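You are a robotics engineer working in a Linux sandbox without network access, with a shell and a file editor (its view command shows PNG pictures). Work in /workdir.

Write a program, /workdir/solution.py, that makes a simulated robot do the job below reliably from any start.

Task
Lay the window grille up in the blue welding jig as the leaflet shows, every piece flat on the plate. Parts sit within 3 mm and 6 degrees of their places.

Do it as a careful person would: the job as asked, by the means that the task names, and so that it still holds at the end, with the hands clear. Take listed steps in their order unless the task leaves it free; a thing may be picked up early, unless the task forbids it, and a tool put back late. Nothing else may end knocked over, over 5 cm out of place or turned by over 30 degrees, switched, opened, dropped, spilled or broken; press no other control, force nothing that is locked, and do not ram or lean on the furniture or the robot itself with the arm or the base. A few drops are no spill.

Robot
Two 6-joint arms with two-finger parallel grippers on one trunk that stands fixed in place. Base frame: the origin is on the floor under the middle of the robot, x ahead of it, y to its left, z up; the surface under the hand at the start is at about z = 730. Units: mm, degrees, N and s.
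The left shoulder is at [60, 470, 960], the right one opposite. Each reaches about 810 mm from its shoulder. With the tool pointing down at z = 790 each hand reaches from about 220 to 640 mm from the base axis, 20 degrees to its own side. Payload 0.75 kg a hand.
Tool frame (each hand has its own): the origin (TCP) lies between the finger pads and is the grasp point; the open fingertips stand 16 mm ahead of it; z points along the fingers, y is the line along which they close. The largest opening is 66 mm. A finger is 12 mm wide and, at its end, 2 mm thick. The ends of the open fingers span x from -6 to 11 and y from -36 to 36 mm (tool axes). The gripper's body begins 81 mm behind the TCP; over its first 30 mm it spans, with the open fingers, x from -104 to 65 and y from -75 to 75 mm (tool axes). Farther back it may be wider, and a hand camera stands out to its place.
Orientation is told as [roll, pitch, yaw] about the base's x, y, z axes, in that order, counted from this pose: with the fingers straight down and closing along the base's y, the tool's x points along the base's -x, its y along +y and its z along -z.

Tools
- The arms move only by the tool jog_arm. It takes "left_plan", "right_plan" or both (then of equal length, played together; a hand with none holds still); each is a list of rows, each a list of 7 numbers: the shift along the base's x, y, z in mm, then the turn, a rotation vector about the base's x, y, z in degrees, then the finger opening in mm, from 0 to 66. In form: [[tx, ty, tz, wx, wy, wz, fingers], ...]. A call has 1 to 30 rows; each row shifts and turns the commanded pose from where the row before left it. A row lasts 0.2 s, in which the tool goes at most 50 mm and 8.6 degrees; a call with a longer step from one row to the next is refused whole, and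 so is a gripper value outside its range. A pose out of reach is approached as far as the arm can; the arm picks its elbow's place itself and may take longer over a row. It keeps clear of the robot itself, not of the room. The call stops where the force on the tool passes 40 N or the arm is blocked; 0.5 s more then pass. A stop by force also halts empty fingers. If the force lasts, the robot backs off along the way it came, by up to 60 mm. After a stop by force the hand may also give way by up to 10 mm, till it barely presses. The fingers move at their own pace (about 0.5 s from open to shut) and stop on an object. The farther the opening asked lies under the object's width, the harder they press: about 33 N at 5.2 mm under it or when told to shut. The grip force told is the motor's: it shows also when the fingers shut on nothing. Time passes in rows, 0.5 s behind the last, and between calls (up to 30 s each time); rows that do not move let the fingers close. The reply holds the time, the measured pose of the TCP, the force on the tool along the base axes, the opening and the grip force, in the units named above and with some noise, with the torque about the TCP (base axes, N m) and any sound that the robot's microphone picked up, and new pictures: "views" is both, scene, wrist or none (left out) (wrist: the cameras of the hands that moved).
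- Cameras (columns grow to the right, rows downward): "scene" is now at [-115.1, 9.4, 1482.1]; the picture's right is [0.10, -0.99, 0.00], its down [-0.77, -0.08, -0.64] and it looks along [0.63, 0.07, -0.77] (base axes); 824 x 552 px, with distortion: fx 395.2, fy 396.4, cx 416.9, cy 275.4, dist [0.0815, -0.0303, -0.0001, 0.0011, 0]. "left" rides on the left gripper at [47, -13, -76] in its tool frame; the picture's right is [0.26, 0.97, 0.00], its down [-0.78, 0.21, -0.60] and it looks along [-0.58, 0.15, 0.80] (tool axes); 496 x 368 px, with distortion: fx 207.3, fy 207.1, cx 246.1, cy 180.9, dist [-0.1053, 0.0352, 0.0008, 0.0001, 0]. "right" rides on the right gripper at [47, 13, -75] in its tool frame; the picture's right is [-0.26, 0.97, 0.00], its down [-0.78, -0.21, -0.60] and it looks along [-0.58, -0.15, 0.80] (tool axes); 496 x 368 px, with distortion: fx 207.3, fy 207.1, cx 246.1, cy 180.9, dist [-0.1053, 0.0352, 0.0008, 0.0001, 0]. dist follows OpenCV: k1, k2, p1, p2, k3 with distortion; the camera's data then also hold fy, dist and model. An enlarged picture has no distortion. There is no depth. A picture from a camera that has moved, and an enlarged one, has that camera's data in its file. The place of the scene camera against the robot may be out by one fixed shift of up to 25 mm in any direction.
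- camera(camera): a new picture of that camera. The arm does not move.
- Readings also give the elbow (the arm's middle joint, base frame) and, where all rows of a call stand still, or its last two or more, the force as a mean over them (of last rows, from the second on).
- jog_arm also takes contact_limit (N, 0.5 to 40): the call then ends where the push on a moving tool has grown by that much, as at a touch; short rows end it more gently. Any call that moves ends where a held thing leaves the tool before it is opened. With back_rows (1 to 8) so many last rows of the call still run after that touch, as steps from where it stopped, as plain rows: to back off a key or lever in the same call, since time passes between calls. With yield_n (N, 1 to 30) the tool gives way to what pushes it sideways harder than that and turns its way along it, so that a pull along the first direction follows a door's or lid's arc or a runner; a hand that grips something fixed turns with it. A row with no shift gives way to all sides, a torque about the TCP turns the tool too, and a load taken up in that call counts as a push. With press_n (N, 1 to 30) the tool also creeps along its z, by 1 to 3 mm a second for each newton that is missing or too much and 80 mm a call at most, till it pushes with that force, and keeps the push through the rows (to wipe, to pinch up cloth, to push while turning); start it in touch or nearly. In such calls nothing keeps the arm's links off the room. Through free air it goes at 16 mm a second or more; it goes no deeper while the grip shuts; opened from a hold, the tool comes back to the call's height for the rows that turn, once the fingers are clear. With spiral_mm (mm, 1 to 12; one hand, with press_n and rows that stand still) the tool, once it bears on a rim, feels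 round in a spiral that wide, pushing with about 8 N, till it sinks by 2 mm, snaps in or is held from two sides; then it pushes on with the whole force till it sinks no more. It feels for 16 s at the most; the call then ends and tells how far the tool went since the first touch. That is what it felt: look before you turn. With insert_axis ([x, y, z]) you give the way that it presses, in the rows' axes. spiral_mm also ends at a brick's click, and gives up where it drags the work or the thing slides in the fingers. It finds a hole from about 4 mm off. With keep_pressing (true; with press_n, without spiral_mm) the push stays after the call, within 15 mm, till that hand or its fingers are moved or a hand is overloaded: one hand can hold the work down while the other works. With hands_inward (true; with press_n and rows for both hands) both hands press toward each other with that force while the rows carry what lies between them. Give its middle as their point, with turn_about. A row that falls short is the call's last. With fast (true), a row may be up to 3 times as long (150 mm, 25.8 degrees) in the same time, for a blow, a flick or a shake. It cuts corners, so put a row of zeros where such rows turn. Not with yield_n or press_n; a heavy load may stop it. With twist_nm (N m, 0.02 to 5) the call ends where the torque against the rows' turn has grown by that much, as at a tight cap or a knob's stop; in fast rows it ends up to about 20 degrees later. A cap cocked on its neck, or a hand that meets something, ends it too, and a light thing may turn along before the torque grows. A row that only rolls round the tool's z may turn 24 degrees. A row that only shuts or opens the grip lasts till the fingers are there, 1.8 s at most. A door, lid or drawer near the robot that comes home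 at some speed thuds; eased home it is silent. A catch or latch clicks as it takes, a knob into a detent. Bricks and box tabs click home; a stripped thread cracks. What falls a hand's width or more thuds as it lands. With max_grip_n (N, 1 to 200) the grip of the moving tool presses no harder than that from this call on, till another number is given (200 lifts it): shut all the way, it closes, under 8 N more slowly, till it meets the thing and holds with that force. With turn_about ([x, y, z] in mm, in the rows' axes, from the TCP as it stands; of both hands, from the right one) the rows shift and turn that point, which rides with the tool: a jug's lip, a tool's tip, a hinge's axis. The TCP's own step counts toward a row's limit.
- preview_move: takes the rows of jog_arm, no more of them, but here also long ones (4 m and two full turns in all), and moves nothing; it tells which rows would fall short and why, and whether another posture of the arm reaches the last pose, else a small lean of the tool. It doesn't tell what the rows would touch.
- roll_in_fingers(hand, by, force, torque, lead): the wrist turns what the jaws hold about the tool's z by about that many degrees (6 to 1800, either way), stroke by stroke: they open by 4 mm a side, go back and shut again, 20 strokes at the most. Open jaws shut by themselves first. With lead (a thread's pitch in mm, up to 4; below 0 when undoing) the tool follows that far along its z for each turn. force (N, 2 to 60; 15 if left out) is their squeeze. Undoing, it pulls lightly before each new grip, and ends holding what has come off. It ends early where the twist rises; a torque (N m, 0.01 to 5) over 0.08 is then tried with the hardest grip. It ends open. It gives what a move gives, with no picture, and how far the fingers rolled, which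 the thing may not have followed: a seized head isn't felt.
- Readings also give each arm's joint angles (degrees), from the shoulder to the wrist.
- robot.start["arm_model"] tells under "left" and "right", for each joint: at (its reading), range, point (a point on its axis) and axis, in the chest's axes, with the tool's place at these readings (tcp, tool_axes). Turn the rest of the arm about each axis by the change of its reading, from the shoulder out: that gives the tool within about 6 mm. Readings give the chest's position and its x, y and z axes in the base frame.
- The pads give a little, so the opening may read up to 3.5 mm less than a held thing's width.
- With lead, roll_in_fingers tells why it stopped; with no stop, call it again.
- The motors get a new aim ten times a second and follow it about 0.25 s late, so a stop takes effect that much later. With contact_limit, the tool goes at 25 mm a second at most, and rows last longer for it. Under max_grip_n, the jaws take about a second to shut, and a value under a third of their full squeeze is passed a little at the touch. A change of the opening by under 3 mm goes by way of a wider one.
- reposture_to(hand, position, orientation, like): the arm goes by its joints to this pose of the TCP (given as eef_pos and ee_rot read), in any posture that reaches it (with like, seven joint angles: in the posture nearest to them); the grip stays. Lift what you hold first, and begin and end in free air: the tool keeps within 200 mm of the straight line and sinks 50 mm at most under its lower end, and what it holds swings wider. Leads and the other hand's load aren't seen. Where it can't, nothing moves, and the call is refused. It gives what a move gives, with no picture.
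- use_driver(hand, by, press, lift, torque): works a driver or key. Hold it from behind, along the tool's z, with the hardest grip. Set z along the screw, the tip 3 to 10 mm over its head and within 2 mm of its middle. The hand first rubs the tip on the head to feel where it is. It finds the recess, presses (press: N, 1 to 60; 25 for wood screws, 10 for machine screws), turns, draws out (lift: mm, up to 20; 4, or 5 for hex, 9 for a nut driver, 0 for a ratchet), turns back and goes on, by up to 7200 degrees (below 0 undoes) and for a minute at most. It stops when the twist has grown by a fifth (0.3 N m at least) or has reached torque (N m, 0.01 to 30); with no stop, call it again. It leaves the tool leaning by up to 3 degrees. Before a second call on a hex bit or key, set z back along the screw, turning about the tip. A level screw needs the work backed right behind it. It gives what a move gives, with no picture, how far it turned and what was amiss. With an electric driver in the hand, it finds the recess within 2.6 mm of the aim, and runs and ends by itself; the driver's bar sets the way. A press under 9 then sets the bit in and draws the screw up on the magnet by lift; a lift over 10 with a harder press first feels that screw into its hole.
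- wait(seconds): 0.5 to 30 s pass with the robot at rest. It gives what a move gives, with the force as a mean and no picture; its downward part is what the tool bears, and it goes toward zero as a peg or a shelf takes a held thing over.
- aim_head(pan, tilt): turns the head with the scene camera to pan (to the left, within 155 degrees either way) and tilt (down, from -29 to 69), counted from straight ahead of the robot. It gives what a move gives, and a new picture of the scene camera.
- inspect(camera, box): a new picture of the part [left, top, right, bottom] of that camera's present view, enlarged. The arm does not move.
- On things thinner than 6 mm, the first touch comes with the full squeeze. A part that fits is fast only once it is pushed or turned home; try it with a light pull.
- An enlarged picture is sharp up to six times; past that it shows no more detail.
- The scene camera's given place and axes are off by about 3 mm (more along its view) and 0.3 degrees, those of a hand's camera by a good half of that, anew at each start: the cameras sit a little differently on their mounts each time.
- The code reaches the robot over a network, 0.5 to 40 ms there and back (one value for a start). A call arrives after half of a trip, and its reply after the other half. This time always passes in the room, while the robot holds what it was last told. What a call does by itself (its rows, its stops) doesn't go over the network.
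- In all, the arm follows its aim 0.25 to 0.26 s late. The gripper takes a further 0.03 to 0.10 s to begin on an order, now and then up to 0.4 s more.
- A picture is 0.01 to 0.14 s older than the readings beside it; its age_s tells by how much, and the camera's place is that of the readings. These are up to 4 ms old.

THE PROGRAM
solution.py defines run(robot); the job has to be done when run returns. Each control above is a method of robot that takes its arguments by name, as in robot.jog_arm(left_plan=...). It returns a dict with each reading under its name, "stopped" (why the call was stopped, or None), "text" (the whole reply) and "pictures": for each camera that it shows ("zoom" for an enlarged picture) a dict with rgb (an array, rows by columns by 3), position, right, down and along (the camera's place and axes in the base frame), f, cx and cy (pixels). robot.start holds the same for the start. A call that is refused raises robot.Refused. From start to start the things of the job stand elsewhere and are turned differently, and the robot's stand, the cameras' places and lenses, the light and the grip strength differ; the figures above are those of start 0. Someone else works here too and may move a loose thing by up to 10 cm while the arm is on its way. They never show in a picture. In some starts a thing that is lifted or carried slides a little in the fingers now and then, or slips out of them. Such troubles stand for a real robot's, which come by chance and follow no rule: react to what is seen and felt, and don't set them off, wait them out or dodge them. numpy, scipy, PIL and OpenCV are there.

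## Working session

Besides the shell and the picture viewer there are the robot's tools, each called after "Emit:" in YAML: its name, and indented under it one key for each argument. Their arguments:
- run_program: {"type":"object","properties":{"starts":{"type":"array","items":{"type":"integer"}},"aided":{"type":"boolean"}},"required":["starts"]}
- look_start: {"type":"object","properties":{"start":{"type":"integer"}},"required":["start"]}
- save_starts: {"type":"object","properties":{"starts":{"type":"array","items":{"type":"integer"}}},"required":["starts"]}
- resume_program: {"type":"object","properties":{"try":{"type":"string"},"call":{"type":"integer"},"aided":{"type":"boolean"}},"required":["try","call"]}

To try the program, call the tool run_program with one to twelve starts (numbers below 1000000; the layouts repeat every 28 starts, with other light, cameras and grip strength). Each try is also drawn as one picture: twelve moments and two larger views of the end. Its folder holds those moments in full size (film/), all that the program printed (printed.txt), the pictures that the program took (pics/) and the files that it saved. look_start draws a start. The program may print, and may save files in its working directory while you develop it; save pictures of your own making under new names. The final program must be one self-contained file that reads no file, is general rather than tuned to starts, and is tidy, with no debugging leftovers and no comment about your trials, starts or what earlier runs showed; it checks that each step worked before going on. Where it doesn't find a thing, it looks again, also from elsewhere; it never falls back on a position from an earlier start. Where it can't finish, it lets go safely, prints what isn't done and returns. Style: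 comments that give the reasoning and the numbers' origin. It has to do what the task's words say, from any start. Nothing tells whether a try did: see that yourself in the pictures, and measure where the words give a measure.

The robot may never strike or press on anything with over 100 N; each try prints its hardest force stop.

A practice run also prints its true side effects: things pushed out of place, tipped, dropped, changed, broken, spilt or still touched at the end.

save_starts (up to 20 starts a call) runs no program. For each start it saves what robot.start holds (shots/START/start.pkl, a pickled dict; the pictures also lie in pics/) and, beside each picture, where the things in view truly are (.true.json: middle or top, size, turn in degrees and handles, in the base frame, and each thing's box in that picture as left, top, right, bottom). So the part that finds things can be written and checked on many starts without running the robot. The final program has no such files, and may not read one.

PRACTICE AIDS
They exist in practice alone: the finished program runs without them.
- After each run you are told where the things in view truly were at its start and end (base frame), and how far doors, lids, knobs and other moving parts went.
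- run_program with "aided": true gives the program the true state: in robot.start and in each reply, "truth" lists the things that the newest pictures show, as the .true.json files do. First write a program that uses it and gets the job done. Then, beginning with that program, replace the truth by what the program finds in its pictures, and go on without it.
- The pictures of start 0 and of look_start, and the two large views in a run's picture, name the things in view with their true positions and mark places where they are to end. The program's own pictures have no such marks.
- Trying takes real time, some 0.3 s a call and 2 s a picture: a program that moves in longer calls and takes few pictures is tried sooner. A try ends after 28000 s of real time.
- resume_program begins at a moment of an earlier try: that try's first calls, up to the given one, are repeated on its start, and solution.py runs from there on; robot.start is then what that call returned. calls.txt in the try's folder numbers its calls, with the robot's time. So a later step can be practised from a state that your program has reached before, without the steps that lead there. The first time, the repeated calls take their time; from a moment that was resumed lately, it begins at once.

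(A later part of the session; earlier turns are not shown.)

```bash
cd /workdir && sed -n 1,300p src/60*
```

```text
# ----------------------------------------------------------------------------------------------
# The job.
# ----------------------------------------------------------------------------------------------

PARKING = {side: shift(300, np.sign(shoulder[1]) * 520, 1050) @ DOWN for side, shoulder in SHOULDERS.items()}
RELAY = 6.0                              # what it costs to put a part down on the way and take it up again
# How far a part may lie from where it should in the hand: along, across and up, in mm and degrees.
HELD, LOOSELY_HELD = (1.5, 0.8, 1.5, 2, 3, 1), (2, 2, 2, 8, 5, 3)
ON_BOARD = spread((1, 1, 0.01), (0.01, 0.01, 0.25))      # doubt of the jig between two looks


def footprint(points, margin):
    """The outline from above of some points, widened by a margin."""
    return cv2.convexHull((points[:, None, :2] + ellipse(margin, margin, 12)).reshape(-1, 2).astype(np.float32))


def meets(outline, kind, pose):
    return cv2.intersectConvexConvex(outline, footprint(carry(pose, kind.shape.points), 0.1))[0] > 0


class Job:
    def __init__(self, robot):
        self.robot, self.parts = robot, []
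        self.doubtful = []                   # parts that the last survey had to find anew
        self.arms = [Arm(robot, side) for side in SHOULDERS]
        self.head = self.jig = self.board = self.home = None
        self.checked = False                 # whether the whole bench was looked at since the last move

    # ---- What is known

    @property
    def safe_z(self):
        """The top of a filled jig, and 30 mm for the sag of an arm on its way."""
        return self.jig[2, 3] + 50

    def lying(self):
        return [part for part in self.parts if all(arm.part is not part for arm in self.arms)]

    def ground(self):
        return Ground(self.jig, self.board, self.lying())

    def bodies(self, but=None):
        return [(part.kind.shape, part.pose) for part in self.lying() if part is not but]

    def on_jig(self, part):
        local = carry(inv(self.jig), part.pose[:3, 3])
        return abs(local[0]) < 145 and abs(local[1]) < 125 and local[2] > 5

    def empty_slots(self):
        return [slot for slot in SLOTS if not any(slot.holds(self.jig, part) for part in self.lying())]

    def loose_parts(self):
        return [part for part in self.lying() if not any(slot.holds(self.jig, part) for slot in SLOTS)]

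    def jig_body(self):
        """The jig with all that lies in it, in its own frame."""
        return JIG + [(part.kind.shape, inv(self.jig) @ part.pose) for part in self.lying() if self.on_jig(part)]

    def jig_is_at(self, pose):
        for part in [part for part in self.lying() if self.on_jig(part)]:
            part.pose = pose @ inv(self.jig) @ part.pose
        self.jig = pose

    # ---- Looking

    def park(self, but=None):
        """Takes the arms out of each other's way and out of the scene camera's view."""
        for arm in self.arms:
            if arm is not but and norm(gap(arm.reading, PARKING[arm.side])[:3]) > 40:
                arm.travel(arm.truly(joints(arm.side, PARKING[arm.side])), self.safe_z + 10)

    def find_bench(self):
        for arm in self.arms:
            arm.take_command(PARKING[arm.side])
        for pan, tilt_down in ((0, 50), (0, 44), (8, 54), (-8, 47)):
            self.head = Head(self.robot, pan, tilt_down)
            view = self.head.survey()
            bench = find_bench(view, TABLE_Z)
            if bench is not None:
                self.jig, self.board = bench
                self.head.pose, self.home = view.pose, self.jig
                return view
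        raise Trouble("the jig is nowhere to be seen")

    def calibrate(self, arm):
        """Shows an arm the jig from postures as unlike each other as can be, well above everything."""
        count, to_side = 3000, np.sign(SHOULDERS[arm.side][1])
        places = RANDOM.uniform((330, 0, 110), (600, 380, 190), (count, 3)) * (1, to_side, 1) + (0, 0, self.jig[2, 3])
        tools = flat_poses(*places.T, RANDOM.uniform(-180, 180, count)) @ DOWN
        tools[:, :3, :3] = (Rotation.from_rotvec(RANDOM.uniform(-25, 25, (count, 3)), degrees=True).as_matrix()
                            @ tools[:, :3, :3])
        sight = carry(inv(tools @ arm.mount), self.jig[None, :3, 3])[:, 0]
        q = arm.solve(tools)
        good = (unit(sight) @ unit(np.array([0, -0.25, 1])) > 0.9) & (norm(sight, axis=1) < 380) & (leeway(q) > 10)
        tools, q = tools[good], q[good] * (3, 3, 2, 1.5, 1.5, 0.7)
        self.park(but=arm)
        learnt = 0
        for _ in range(3):
            chosen = [RANDOM.integers(len(q))]
            while len(chosen) < 6:
                chosen.append(np.argmax(norm(q[:, None] - q[chosen], axis=2).min(1)))
            shots = []
            for i in sorted(chosen, key=lambda i: q[i, 5]):
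                arm.travel(tools[i], self.safe_z + 30)
                shots.append((arm.picture(), arm.q))
            arm.fit_mount([picture for picture, _ in shots])
            learnt += sum(arm.learn(arm.view(*shot), JIG, self.jig) is not None for shot in shots)
            if learnt >= 5:
                arm.calibrated = True
                return
        raise Trouble("the %s hand's camera does not find the jig" % arm.side)

    def missing(self):
        return {kind: kind.count - sum(part.kind is kind for part in self.parts) for kind in KINDS}

    def survey(self, view=None):
        """Looks at the whole bench: checks what is known and searches for what is missing or doubtful."""
        self.park()
        view, self.checked = view or self.head.survey(), True
        self.refind_jig(view)
        loose, self.doubtful, options = self.loose_parts(), [], []
        for part in self.parts:
            view.cover = placed(JIG, self.jig) + self.bodies(but=part)
            fit = Fit(part.kind.body, part.pose, spread((1.5, 1.5, 0.3), (0.1, 0.1, 1.5)), [view])
            # A part in its place is half hidden, and the hand's camera has measured it better.
            if not part.sure or fit.support < (0.6 if part in loose else 0.4) or norm(gap(part.pose, fit.pose)[:2]) > 3:
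                self.doubtful.append(part)
                options.append((part.kind, fit))
            elif part in loose:
                part.pose = fit.pose
        self.parts = [part for part in self.parts if part not in self.doubtful]
        view.cover = []
        # First the bench round the jig. What is still missing then may lie on the jig or on another part.
        self.search(view, options, margins=(5, 5, -200, -200))

    def search(self, view, options, margins):
        """Searches a view for the missing parts, once for each margin that is left out round the jig."""
        if not any(self.missing().values()):
            return
        for body, pose in [(BOARD, self.board), (JIG, self.jig)] + [(part.kind.body, part.pose) for part in self.parts]:
            view.mute(body, pose)
        view.mute_bare()
        # What has been tried four times in vain is likely no part at all.
        phantoms = [part for part in self.doubtful if part.failures > 3 and not self.on_jig(part)]
        for margin in margins:
            def region(pixels):
                spots = view.at_height(pixels, self.jig[2, 3])
                off_jig = (abs(carry(inv(self.jig), spots))[:, :2] > (145 + margin, 125 + margin)).any(1)
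                return off_jig & (spots[:, 0] > 220) & (spots[:, 0] < 900)

            ground, wanted = self.ground(), self.missing()
            options += [(kind, fit) for kind in KINDS if wanted[kind] for fit in sightings(view, kind, ground, region)]
            for kind, pose in chosen(options, wanted, [(part.kind, part.pose) for part in self.parts + phantoms]):
                self.parts.append(Part(kind, pose))
                self.parts[-1].failures = max([0] + [part.failures for part in self.doubtful
                                                     if overlap(kind, pose, part.kind, part.pose)])
                view.mute(kind.body, pose)
            options = []

    def search_by_hand(self, kind):
        """Looks for a missing part from elsewhere: with the hands' cameras, from 230 mm over the bench."""
        self.checked = False
        for arm in self.arms:
            self.park(but=arm)
            for x, y in ((330, 60), (330, 330), (480, 480), (520, 300), (480, 100)):
                if self.missing()[kind]:
                    spot = shift(x, y * np.sign(SHOULDERS[arm.side][1]), self.jig[2, 3] + 210)
                    arm.travel(spot @ turn(y=-30) @ DOWN, self.safe_z)
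                    self.search(arm.look(), [], margins=[-200])
        if self.missing()[kind]:
            raise Trouble("a %s is nowhere to be seen" % kind.name)

    def refind_jig(self, view):
        body = self.jig_body()
        fit = Fit(body, self.jig, ON_BOARD, [view])
        if fit.support < 0.55:
            fit = max([fit] + [Fit(body, self.jig, k * ON_BOARD, [view]) for k in (5, 12)], key=worth)
        rough = rough_jig(view, self.jig[2, 3]) if fit.support < 0.5 else None
        if rough is not None:
            # It has been moved far. Which end is which follows from the smaller turn.
            yaw = heading(self.jig) + (heading(rough) - heading(self.jig) + 45) % 90 - 45
            fit = max([Fit(body, shift(*rough[:2, 3], self.jig[2, 3]) @ turn(z=angle), 8 * ON_BOARD, [view])
                       for angle in (yaw, heading(self.jig))], key=worth)
        if fit.support < 0.5:
            raise Trouble("the jig is not where it was")
        self.jig_is_at(fit.pose)

    def look_at_jig(self, arm):
        """A view from the scene camera and one from the hand, and the jig as the arm sees it.

        The scene camera is set by the jig too, so that all of this agrees with the arm's own errors.
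        """
        hand = arm.look()
        load = [] if arm.part is None else placed(arm.part.kind.body, arm.pose @ inv(arm.grasp))
        scene = self.head.look(carry(self.jig, corners((-145, 145), (-125, 125), (-SLAB, 50))), arm.body() + load)
        self.refind_jig(scene)
        hand.cover += load
        jig = arm.learn(hand, self.jig_body(), self.jig)
        jig = self.jig if jig is None else jig
        scene.pose = jig @ inv(self.jig) @ scene.pose
        hand.cover = placed(finger_body(arm.width), arm.pose) + placed(self.jig_body(), jig)
        scene.cover = arm.body() + placed(self.jig_body(), jig)
        return jig, [hand, scene]

    def measure_grasp(self, arm, views, doubts):
        """Where the part truly lies in the hand; it may have turned as the fingers shut, or slid since."""
        tool = arm.pose
        guess, fits = tool @ inv(arm.grasp), []
        level = turn(z=heading(tool @ turn(z=90)) - 90)             # y is across the fingers and z up
        level = level @ turn(x=np.degrees(np.arcsin(tool[2, 1])))
        for wider in (1, 2.5, 5):
            doubt = spread(np.multiply(doubts[:3], (wider, 1, wider)), wider * np.array(doubts[3:]), level)
            fits.append(Fit(arm.part.kind.body, guess, about_point(doubt, carry(tool, TIP), guess), views))
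            fit = max(fits, key=worth)
            if fit.support > 0.65:
                break
        if fit.support < 0.5:
            raise Trouble("the %s does not show in the hand" % arm.part.kind.name)
        arm.part.pose = arm.part.kind.upright(fit.pose)
        arm.grasp = inv(arm.part.pose) @ tool

    # ---- Taking up and putting down

    def pick(self, arm, part, number, tool):
        grasps, grasp = GRASPS[part.kind], inv(part.pose) @ tool
        self.park(but=arm)
        arm.opening = round(float(grasps.openings[number]), 1)
        arm.travel(shift(z=32) @ tool, self.safe_z)
        # Someone may have moved the part meanwhile. The hand's camera sees little of a tube's ends.
        others = placed(JIG, self.jig) + self.bodies(but=part)
        if part.kind.is_tube:
            scene = self.head.look(carry(part.pose, part.kind.shape.points * (1.3, 1, 1)), arm.body() + others)
            near, far = (Fit(part.kind.body, part.pose, spread((along, 3, 1), (0.3, 0.3, 1.5), holding_frame(part)), [scene])
                         for along in (3, 20))
            if near.support < max(0.5, far.support - 0.08):
                raise Trouble("the %s is not where it was" % part.kind.name)
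            part.pose = near.pose
        hand = arm.look()
        hand.cover += others
        doubt = spread((1, 3, 2), (1, 1, 1.5), holding_frame(part)) if part.kind.is_tube else spread((3, 3, 2), (2, 2, 4))
        fit = Fit(part.kind.body, part.pose, doubt, [hand])
        if fit.support < 0.5:
            raise Trouble("the %s is not under the hand" % part.kind.name)
        tool = fit.pose @ grasp
        arm.home_in(tool, 20)
        arm.sink(tool)
        miss = tool[:3, :3].T @ arm.miss(tool)[:3]
        if arm.miss(tool)[2] < -4:
            raise Trouble("the fingers do not get down beside the %s" % part.kind.name)
        arm.fingers(0)
        if not -5 < arm.width - grasps.widths[number] < 9:
            raise Trouble("the fingers missed the %s" % part.kind.name)
        # Shutting centres the part between the fingers.
        arm.part, arm.grasp = part, grasp @ inv(grasps.poses[number]) @ grasps.shut[number] @ shift(-miss[0], 0, -miss[2])
        arm.rise(self.safe_z)
        self.measure_grasp(arm, [arm.look()], HELD if grasps.plain[number] else LOOSELY_HELD)

    def release(self, arm, room):
        """Opens the hand by so much more than the pads give."""
        arm.fingers(min(arm.width + 2 + room, OPEN))
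        arm.part.pose = arm.pose @ inv(arm.grasp)
        arm.part = None

    def put_down(self, arm, slots, jig, keep_free):
        """Lays the part, right way up, on a free spot from which it can best go on to one of these slots."""
        part, kind, ground = arm.part, arm.part.kind, self.ground()
        for outline in keep_free:
            ground.paint(outline[:, 0], self.jig[2, 3] + 5)
        spots, costs = free_spots(kind, ground, self.board, self.jig, 1500)
        on_side = kind.is_mitred and abs(arm.grasp[2, 1]) > 0.7
        holds = tipped_over(kind, arm.grasp) if on_side else arm.grasp[None]
        choice, room = RANDOM.integers(len(holds), size=len(spots)), 4 if on_side else 12
        tools = spots @ holds[choice]
        costs += strain(arm.solve(tools)) + abs(arm.solve(tools) - arm.q).max(1) / 150
        costs[~ground.admits(tools, arm.width + 2 + room)] = np.inf
        best = np.argsort(costs)[:min(np.isfinite(costs).sum(), 250)]
        if len(best) == 0:
            raise Trouble("there is no room to put the %s down" % kind.name)
        # If no arm can go straight on from a spot, the one nearer the middle is the better.
        onward = 2 * RELAY + norm(spots[best, :2, 3] - (380, 0), axis=1) / 40
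        grasps = GRASPS[kind]
        for other in self.arms:
            later = self.onward_costs(other, kind, slots, jig) + grasps.costs
            few = np.argsort(later + RELAY * ~grasps.plain)[:24]
            picks = spots[best, None, None] @ (kind.spins[::3 if kind.is_round else 1, None] @ grasps.poses[few])
            onward = np.minimum(onward, (strain(other.solve(picks)) + later[few]).min((1, 2)))
        best = best[np.argmin(costs[best] + onward)]
        arm.travel(shift(z=22) @ tools[best], self.safe_z)
        # It may have slid on the way. Its lowest point decides how far the hand can come down.
        held = tools[best] @ inv(arm.grasp)
        self.measure_grasp(arm, [arm.look()], HELD)
        slid = [carry(pose, kind.shape.points)[:, 2].min() for pose in (held, tools[best] @ inv(arm.grasp))]
        arm.sink(shift(z=np.clip(slid[0] - slid[1] - 1.5, 0, 10)) @ tools[best])
        self.release(arm, room)
        part.pose = spots[best]
        if on_side:
            arm.slide(arm.pose @ shift(z=-22), pace=3)             # out from under it
        arm.rise(self.safe_z)
```

```bash
cd /workdir && sed -n 301,600p src/60*; cat dev/tail.py build.sh
```

```text
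    def onward_costs(self, arm, kind, slots, jig):
        """For each grasp, what it costs to get the part from this hand into one of the slots."""
        grasps = GRASPS[kind]
        ground = Ground(jig, self.board, [Part(part.kind, jig @ inv(self.jig) @ part.pose)
                                          for part in self.lying() if part not in self.loose_parts()])
        costs = np.full(len(grasps.poses), RELAY)
        for slot in slots:
            laying = laying_costs(arm, slot, jig, grasps.poses[grasps.plain], ground, self.head.pose[:3, 3])
            costs[grasps.plain] = np.minimum(costs[grasps.plain], laying.min((0, 1)))
        return costs

    # ---- Laying a part in the jig

    def best_way(self, arm, slots):
        """The cheapest way into a slot for the part as the hand holds it: cost, slot, row of poses."""
        ground, options = self.ground(), []
        for slot in slots:
            costs = laying_costs(arm, slot, self.jig, arm.grasp[None], ground, self.head.pose[:3, 3])[..., 0]
            tools = self.jig @ slot.ways[:, 0] @ slot.kind.spins[:, None] @ arm.grasp
            costs += abs(arm.solve(tools) - arm.q).max(-1) / 300
            spin, way = np.unravel_index(np.argmin(costs), costs.shape)
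            options.append((costs[spin, way], slot, slot.ways[way] @ slot.kind.spins[spin]))
        return min(options, key=lambda option: option[0])

    def in_hand(self, arm):
        """Looks anew. Gives the jig as the arm sees it, and the held part's pose in the jig's frame."""
        jig, views = self.look_at_jig(arm)
        self.measure_grasp(arm, views, (2, 0.7, 1, 1, 2, 0.7))
        return jig, inv(jig) @ arm.part.pose

    def lead_in(self, arm, slot, way):
        """Leads the held part along its way and tells whether it has got in between its neighbours."""
        kind = slot.kind
        lift = 38 - carry(way[0], kind.shape.points)[:, 2].min() if kind.is_tube else 22
        arm.travel(self.jig @ shift(z=lift) @ way[0] @ arm.grasp, self.safe_z)
        jig, _ = self.in_hand(arm)
        tools = jig @ way @ arm.grasp
        arm.home_in(tools[0], lift - 13)
        arm.sink(tools[0])
        if kind is BAR:
            # Pins have next to no chamfer, so a bar is set right once more just over them.
            arm.slide(*tools[1:-1], pace=3)
            along = (jig @ slot.place)[:3, 0]
            last = shift(*-along * (along @ arm.miss(tools[-1])[:3])) @ tools[-1]
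            arm.home_in(last, 9.5)
            arm.slide(last, pace=3)
        else:
            arm.slide(*tools[1:], pace=3)
        for tries_left in (3, 2, 1, 0):
            jig, local = self.in_hand(arm)
            inside, lack = slot.misfit(np.eye(4), local)[2] < slot.depth, gap(local, way[-1])
            astray = slot.free * (slot.free @ lack[:3])
            if inside and norm(astray) < 1 or not tries_left:
                return inside
            if inside:
                lack = np.r_[astray, 0, 0, 0]
            elif arm.pressing() < 2:
                lack[3:5] = 0                # nothing holds it up: the arm has stuck short
            else:
                # It has sat down on something. Slid over its place, it drops in as it passes.
                lack = np.r_[lack[:2] + 1.5 * unit(lack[:2]), 0, 0, 0, lack[5]]
            arm.slide(jig @ nudged(local, lack) @ arm.grasp, pace=2)

    def lay(self, arm, slot, way):
        part = arm.part
        for _ in range(3):
            if self.lead_in(arm, slot, way):
                break
        else:
            raise Trouble("the %s does not go into its place" % part.kind.name)
        self.release(arm, 12 if part.kind.is_tube else 7)
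        arm.rise(self.jig[2, 3] + 42)
        self.parts.remove(part)
        try:
            jig, views = self.look_at_jig(arm)
        finally:
            self.parts.append(part)
        place = jig @ shift(*slot.place[:3, 3]) @ turn(z=heading(way[-1]))
        fits = [Fit(part.kind.body, place, spread((1, 1, 0.2), (0.2, 0.2, 1.5)), views),
                Fit(part.kind.body, shift(z=5) @ place, spread((3, 3, 5), 3 if part.kind.is_tube else 6), views)]
        fit = fits[1] if fits[1].support > fits[0].support + 0.06 else fits[0]
        part.pose = part.kind.upright(self.jig @ inv(jig) @ fit.pose)
        if fit.support < 0.5:
            raise Trouble("the %s does not show in the jig" % part.kind.name)
        part.sure = True

    def advance(self, parts, jig, keep_free=()):
        """Takes the part that is easiest to get into its slot with the jig there, and lays it in the
        slot or nearer to it. If outlines are to be kept free, it is only put down outside them."""
        ground, options, lay = self.ground(), [], not keep_free
        slots = [slot for slot in self.empty_slots() if slot.kind is parts[0].kind]
        for arm in self.arms:
            onward = self.onward_costs(arm, parts[0].kind, slots, jig)
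            for part in parts:
                # To be set on its edge, a tube must not be held deep.
                later = RELAY + 5 * (GRASPS[part.kind].depths > 10) if part.on_side else onward if lay else RELAY
                options.append((*best_pick(arm, part, ground, later), arm, part))
        cost, number, tool, arm, part = min(options, key=lambda option: option[0] + 3 * option[4].failures)
        if not np.isfinite(cost):
            raise Trouble("no hand can get at a %s" % part.kind.name)
        part.failures, part.sure, self.checked = part.failures + 1, False, False
        self.pick(arm, part, number, tool)
        cost, slot, way = self.best_way(arm, slots) if lay else (np.inf, None, None)
        if GRASPS[part.kind].plain[number] and not part.on_side and cost < RELAY:
            self.lay(arm, slot, way)
        else:
            self.put_down(arm, slots, jig, keep_free)
            part.failures -= 1
            self.survey()

    # ---- Moving the jig

    def work_pose(self):
        """Square before the robot, with the far tube's place at x = 515, the most that the arms reach."""
        yaw = 90 * round(heading(self.jig) / 90)
        return shift(515 - (90 if yaw % 180 else 108), np.clip(self.jig[1, 3], -12, 12), self.jig[2, 3]) @ turn(z=yaw)

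    def in_the_way(self, goal):
        """The parts that the jig would run into, or come too near for the fingers; and the room it needs."""
        there = carry(goal, PLATE.points)
        swept = np.r_[there, carry(self.jig, PLATE.points)]
        outlines = [footprint(swept, 3), footprint(there, 16)]
        parts = [part for part in self.lying()
                 if not self.on_jig(part) and any(meets(outline, part.kind, part.pose) for outline in outlines)]
        return parts, [footprint(swept, 12), footprint(there, 26)]

    def block_grasp(self, arm, goal):
        """The tool's pose on the jig, in the jig's frame: astride the nearest block on the arm's side.

        The block is held by its ends and the hand leans outward, which keeps clear of a tube behind it.
        """
        to_side = np.sign(SHOULDERS[arm.side][1])
        places = [self.jig @ place for place in BLOCK_PLACES]
        block = min((place for place in places if abs(place[0, 0]) > 0.7), key=lambda p: p[0, 3] - to_side * p[1, 3])
        block = inv(self.jig) @ block @ turn(z=-90 * to_side * np.sign(block[0, 0]))
        grasps = np.array([block @ shift(-1.5, 0, 1.5 + 5 * np.sin(np.radians(lean))) @ turn(y=-lean) @ DOWN @ shift(*-TIP)
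                           for lean in range(22, 46, 2)])
        costs = strain(arm.solve(self.jig @ grasps)) + strain(arm.solve(goal @ grasps)) + 0.15 * np.arange(len(grasps))
        if not np.isfinite(costs.min()):
            raise Trouble("the %s hand does not reach the jig" % arm.side)
        return grasps[np.argmin(costs)]

    def move_jig(self, goal):
        """Both hands slide the jig over the board."""
        grasps, self.checked = {arm: self.block_grasp(arm, goal) for arm in self.arms}, False
        for arm, grasp in grasps.items():
            arm.opening = 50.0
            arm.travel(shift(z=40) @ self.jig @ grasp, self.safe_z)
            jig = arm.learn(arm.look(), self.jig_body(), self.jig)
            if jig is None:
                raise Trouble("the hand's camera does not show the jig")
            arm.home_in(jig @ grasp, 26)
            arm.sink(jig @ grasp)
            grasps[arm] = inv(self.jig) @ arm.pose
        for arm in self.arms:
            arm.fingers(0)
            if abs(arm.width - 35) > 4:
                raise Trouble("the fingers missed the jig's block")
        # The soft arms fall behind by the jig's drag, so they go on till it is there.
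        for _ in range(4):
            way = gap(self.jig, goal)
            if norm(way[:2]) < 4 and abs(way[5]) < 1.5:
                break
            count = int(norm(way[:2]) / 7) + 2
            poses = scattered(self.jig, np.outer(np.arange(1, count + 1) / count, way))
            play({arm: arm.rows(arm.solve(poses @ grasp)) for arm, grasp in grasps.items()})
            was, now = (np.array([carry(pose, TIP) for pose in hands])[:, :2]
                        for hands in ([self.jig @ grasp for grasp in grasps.values()], [arm.pose for arm in grasps]))
            swing = np.angle(complex(*(now[0] - now[1])) / complex(*(was[0] - was[1])), deg=True)
            self.jig_is_at(shift(*now.mean(0)) @ turn(z=swing) @ shift(*-was.mean(0)) @ self.jig)
        play({arm: arm.rows(np.tile(arm.q, (3, 1)), afresh=True) for arm in self.arms})        # lets the strain go
        for arm in self.arms:
            arm.fingers(50)
        for arm in self.arms:
            arm.rise(self.safe_z)

    # ---- The whole

    def bring_jig(self, goal):
        """One step toward having the jig at a pose. Tells whether it was there already."""
        way = gap(self.jig, goal)
        if norm(way[:2]) < 12 and abs(way[5]) < 4:
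            return True
        parts, room = self.in_the_way(goal)
        if parts:
            self.advance(parts[:1], goal, room)
        elif not self.checked:
            self.survey()
        else:
            self.move_jig(goal)
            self.survey()
        return False

    def step(self):
        """Does the next thing that is needed. Tells whether the job was done already."""
        if self.jig is None:
            self.survey(self.find_bench())
        for arm in self.arms:
            if not arm.calibrated:
                self.calibrate(arm)
        slots = self.empty_slots()
        if not slots:
            if self.checked:
                return self.bring_jig(self.home)
            self.survey()
        elif self.bring_jig(self.work_pose()):
            parts = [part for part in self.loose_parts() if part.kind is slots[0].kind]
            strays = [part for part in self.loose_parts() if self.on_jig(part)]
            if len(strays) > 1 or strays and strays[0] not in parts:
                self.advance([max(strays, key=lambda part: part.pose[2, 3])], self.jig,
                             [footprint(carry(self.jig, PLATE.points), 20)])
            elif parts:
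                self.advance(strays or parts, self.jig)
            else:
                self.search_by_hand(slots[0].kind)
        return False

    def let_go(self, arm):
        """Leaves an arm empty and above everything, whatever it was about."""
        if arm.part is None and arm.opening == 0:
            arm.fingers(min(arm.width + 12, OPEN))
        arm.rise(self.safe_z)
        if arm.astray:
            arm.take_command(shift(z=20) @ arm.reading)
        if arm.part is not None and arm.width < 4:
            # Shut fingers may yet hold a ring's thin wall.
            try:
                self.measure_grasp(arm, [arm.look()], LOOSELY_HELD)
            except Trouble:
                arm.part = None
        if arm.part is not None:
            self.put_down(arm, [], self.jig, [footprint(carry(self.jig, PLATE.points), 20)])

    def work(self, patience=20):
        """Takes step after step. After trouble it lets go, looks at the bench and goes on from there."""
        tidy = True
        for _ in range(150):
            try:
                if not tidy and self.jig is not None:
                    for arm in self.arms:
                        self.let_go(arm)
                    self.survey()
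                tidy = True
                if self.step():
                    print("The grille is laid up.")
                    return
            except (Trouble, self.robot.Refused) as trouble:
                print("Trouble:", trouble)
                tidy, patience = False, patience - 1
                if patience < 0:
                    break
        self.give_up()

    def give_up(self):
        """Lets go, takes the hands clear and tells what is left to do."""
        if self.jig is None:
            print("Not done: nothing is laid, as the jig was not found.")
            return
        for action in [lambda arm=arm: self.let_go(arm) for arm in self.arms * 2] + [self.park]:
            try:
                action()
            except (Trouble, self.robot.Refused) as trouble:
                print("Trouble:", trouble)
        left = ["a %s is not in its place" % slot.kind.name for slot in self.empty_slots()]
        print("Not done:", "; ".join(left or ["the jig is filled, but not back where it stood"]))


def run(robot):
    Job(robot).work()


# ======== development only ========
import pickle, io, base64, time, traceback, sys
np.set_printoptions(suppress=True,precision=1,linewidth=220,floatmode='fixed',sign=' ')
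class D: troubles=0; n=0; t=0; truth={}; f=None; fits=[]; job=None; pic=0; save=True; last=None
def log(*a):
    if D.f is None: D.f=open('dev.txt','w')
    print('[%d %.0fs]'%(D.n,D.t),*a,file=D.f,flush=True)
class Proxy:
    def __init__(s,r): s.r=r; s.start=r.start; s.Refused=r.Refused
    def __getattr__(s,name):
        f=getattr(s.r,name)
        def call(**k):
            r=f(**k); D.n+=1; D.t=r.get('time',D.t); D.last=r
            if r.get('stopped'): log('STOPPED',name,r['stopped'])
            if 'sound' in r or 'thud' in r.get('text',''): log('SOUND',[l for l in r['text'].split('\n') if 'sound' in l or 'thud' in l])
            if r.get('truth'): D.truth=r['truth']
            return r
        return call
def short(k): return {'long mitred tube':'LONG','short mitred tube':'SHORT','square-cut tube':'BAR','brass square':'SQUARE','round hoop':'HOOP','brass oval':'OVAL'}[k.name]
def where(p): return '%s(%.0f,%.0f,%.0f y%.0f t%.0f)'%(short(p.kind),*p.pose[:3,3],heading(p.pose),tilt(p.pose))
_fit=Fit.__init__
def fit_init(s,*a,**k):
    _fit(s,*a,**k); D.fits.append(s); del D.fits[:-30]
Fit.__init__=fit_init
def snap(label,fit):
    log('   fit',label,'s',np.round(np.array(fit.supports)*100).astype(int),'seen %.0f'%fit.seen,'d',gap(fit.guess,fit.pose),'sd',np.sqrt(np.diag(fit.covariance)),'#%d'%D.pic)
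    if not D.save: return
    ims=[]
    for v in fit.views:
        im=v.rgb[:,:,::-1].copy(); k=736/im.shape[0] if im.shape[1]<900 else 1; im=cv2.resize(im,None,fx=k,fy=k,interpolation=cv2.INTER_CUBIC)
        p,t=v.marks(fit.body,fit.pose,2.5)
        if len(p):
            for u in (v.pixels(carry(fit.pose,p))+.5)*k-.5: cv2.circle(im,(int(u[0]*8),int(u[1]*8)),9,(0,0,255),-1,cv2.LINE_AA,3)
        ims.append(im[:736] if len(fit.views)>1 else im)
    cv2.imwrite('f%03d.jpg'%D.pic,np.hstack(ims),[1,85])
    if KEEP: pickle.dump([dict(rgb=v.rgb,f=v.f,cx=v.centre[0],cy=v.centre[1],pose=v.pose) for v in fit.views]+[fit.guess,fit.doubt,fit.pose],open('f%03d.pkl'%D.pic,'wb'))
    D.pic+=1
def wrap(cls,name,before=None,after=None):
    f=getattr(cls,name)
    def g(s,*a,**k):
        if before: before(s,*a,**k)
        r=f(s,*a,**k)
        if after: after(s,r,*a,**k)
        return r
    setattr(cls,name,g)
class Pk(pickle.Pickler):
    def persistent_id(s,o):
        if isinstance(o,Proxy): return 'robot'
        if isinstance(o,Kind): return 'k%d'%KINDS.index(o)
        if isinstance(o,Slot): return 's%d'%SLOTS.index(o)
        if isinstance(o,type) and o.__name__ in('Job','Arm','Part','Head'): return 'c'+o.__name__
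def load(b,robot):
    class U(pickle.Unpickler):
        def persistent_load(s,i): return robot if i=='robot' else KINDS[int(i[1:])] if i[0]=='k' else SLOTS[int(i[1:])] if i[0]=='s' else globals()[i[1:]]
    return U(io.BytesIO(b)).load()
def checkpoint(job,*a,**k):
    with open('ck%d.pkl'%D.n,'wb') as f: Pk(f).dump(job)
    log('checkpoint')
_tr=Trouble.__init__
def tr_init(s,*a):
    _tr(s,*a); log('TROUBLE',*a)
    if D.fits: snap('last',D.fits[-1])
    D.troubles+=1
    if D.troubles>MAX_TROUBLES: raise KeyboardInterrupt
Trouble.__init__=tr_init
def best_recent(body):
    fs=[]
    for f in D.fits[::-1]:
        if f.body is not body or f.views is not D.fits[-1].views: break
        fs.append(f)
    return fs
_play=play
def play(plans):
    _play(plans)
    with open('lag.txt','a') as f:
        for a in plans: print(D.n,sys._getframe(1).f_code.co_name,a.side,0 if a.part is None else 1,*np.round(np.r_[a.q,joints(a.side,a.command)-a.q,a.slack,D.last[a.side+'_wrist_force']],2),file=f)
wrap(Job,'advance',before=checkpoint)
wrap(Job,'survey',after=lambda j,r,*a:log('survey jig',numbers(j.jig),len(j.parts),' '.join(where(p) for p in j.loose_parts()),'empty',len(j.empty_slots())))
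wrap(Job,'calibrate',after=lambda j,r,a:log('calibrated',a.side,a.errors,gap(a.told_mount,a.mount)[:3]))
def pick_before(j,a,p,n,t):
    g=GRASPS[p.kind]; R=g.poses[n]
    log('PICK',a.side,where(p),'roll %.0f lean %.0f w%d open %.0f tip'%(np.degrees(np.arcsin(R[2,1])),np.degrees(np.arctan2(R[2,0],-R[2,2])),g.widths[n],g.openings[n]),carry(R,TIP),'q',a.solve(t))
wrap(Job,'pick',before=pick_before)
def home_before(a,goal,low):
    if a.part is None: snap('before grasp',D.fits[-1])
    D.goal=goal
wrap(Arm,'home_in',before=home_before)
wrap(Arm,'slide',after=lambda a,r,*g,**k:log('   slide',len(g),'miss',a.miss(g[-1]),'F',np.array(D.last[a.side+'_wrist_force']),'w',a.width) if VERBOSE else None)
wrap(Arm,'travel',after=lambda a,r,g,z:log('   travel miss',a.miss(g)) if VERBOSE else None)
wrap(Arm,'fingers',after=lambda a,r,o:log('   fingers',o,'->',a.width,'grip',D.last[a.side+'_grip_force']))
def mg_after(j,r,a,views,d):
    snap('grasp',max(best_recent(a.part.kind.body),key=worth)); log('   tip in part',carry(a.grasp,TIP),'roll %.1f lean %.1f'%(np.degrees(np.arcsin(a.grasp[2,1])),np.degrees(np.arctan2(a.grasp[2,0],-a.grasp[2,2]))))
wrap(Job,'measure_grasp',after=mg_after)
wrap(Job,'look_at_jig',after=lambda j,r,a:log('   jig: hand s%.2f seen %.0f'%(D.fits[-1].support,D.fits[-1].seen),'arm-world',gap(j.jig,r[0]),'jig',numbers(j.jig)[[0,1,5]]))
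def lay_before(j,a,slot,way): D.part=a.part; log('LAY',a.side,short(slot.kind),slot.place[:2,3],'side',unit(way[1,:2,3]-slot.place[:2,3]),'q',a.solve(j.jig@way[0]@a.grasp))
def lay_after(j,r,a,slot,way):
    for f in best_recent(slot.kind.body)[::-1]: snap('laid',f)
    log('RESULT',short(slot.kind),'ok' if slot.holds(j.jig,D.part) else 'BAD',np.array(slot.misfit(j.jig,D.part.pose)),(inv(j.jig)@D.part.pose)[:3,3]-slot.place[:3,3])
    if not slot.holds(j.jig,D.part) and STOP_ON_BAD: raise KeyboardInterrupt
wrap(Job,'lay',before=lay_before,after=lay_after)
wrap(Job,'in_hand',after=lambda j,r,a:log('   in hand: off',gap(D.way[-1],r[1]),'top %.1f'%(carry(r[1],a.part.kind.shape.points)[:,2].max()-20)))
wrap(Job,'lead_in',before=lambda j,a,s,w:setattr(D,'way',w),after=lambda j,r,*a:log('LEAD',r))
def pd_before(j,a,*r): D.part=a.part; log('PUTTING',a.side,'roll %.0f'%np.degrees(np.arcsin(a.grasp[2,1])))
wrap(Job,'put_down',before=pd_before,after=lambda j,r,*a:log('PUT',where(D.part)))
wrap(Job,'move_jig',before=lambda j,g:(checkpoint(j),log('MOVE JIG',numbers(j.jig),numbers(g))),after=lambda j,r,g:log('moved',numbers(j.jig)))
wrap(Job,'jig_is_at',after=lambda j,r,p:log('   jig at',numbers(p)) if j.arms[0].opening==0 and j.arms[1].opening==0 else None)
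def run(robot):
    rb=Proxy(robot); t0=time.time()
    try:
        if STATE:
            job=load(base64.b64decode(STATE),rb); D.n=FROM; [p.__dict__.setdefault('sure',True) for p in job.parts]; [(a.__dict__.setdefault('extra',0),a.__dict__.setdefault('calibrated',True)) for a in job.arms]
        else: job=Job(rb)
        D.job=job
        ENTRY(job)
    except KeyboardInterrupt: print('stopped on bad')
    except Exception: log(traceback.format_exc()); print(traceback.format_exc()[-200:])
    print('calls',D.n,'time %.0f real %.0f'%(D.t,time.time()-t0))
MAX_TROUBLES=7; STATE=None; FROM=0; VERBOSE=True; KEEP=True; STOP_ON_BAD=False
ENTRY=lambda job: job.work()
#!/bin/bash
# build.sh            -> final solution.py
# build.sh dev [python lines] [checkpoint file] -> with logging tail
cd /workdir
cat src/[0-9]*.py > solution.py
if [ "$1" = dev ]; then
  cat dev/tail.py >> solution.py
  if [ -n "$3" ]; then echo "STATE='$(base64 -w0 $3)'; FROM=$(basename $3 .pkl | tr -d ck); ENTRY=lambda job: job.work()" >> solution.py; fi
  echo -e "$2" >> solution.py
fi
python3 -c "import solution" && wc -l solution.py
```

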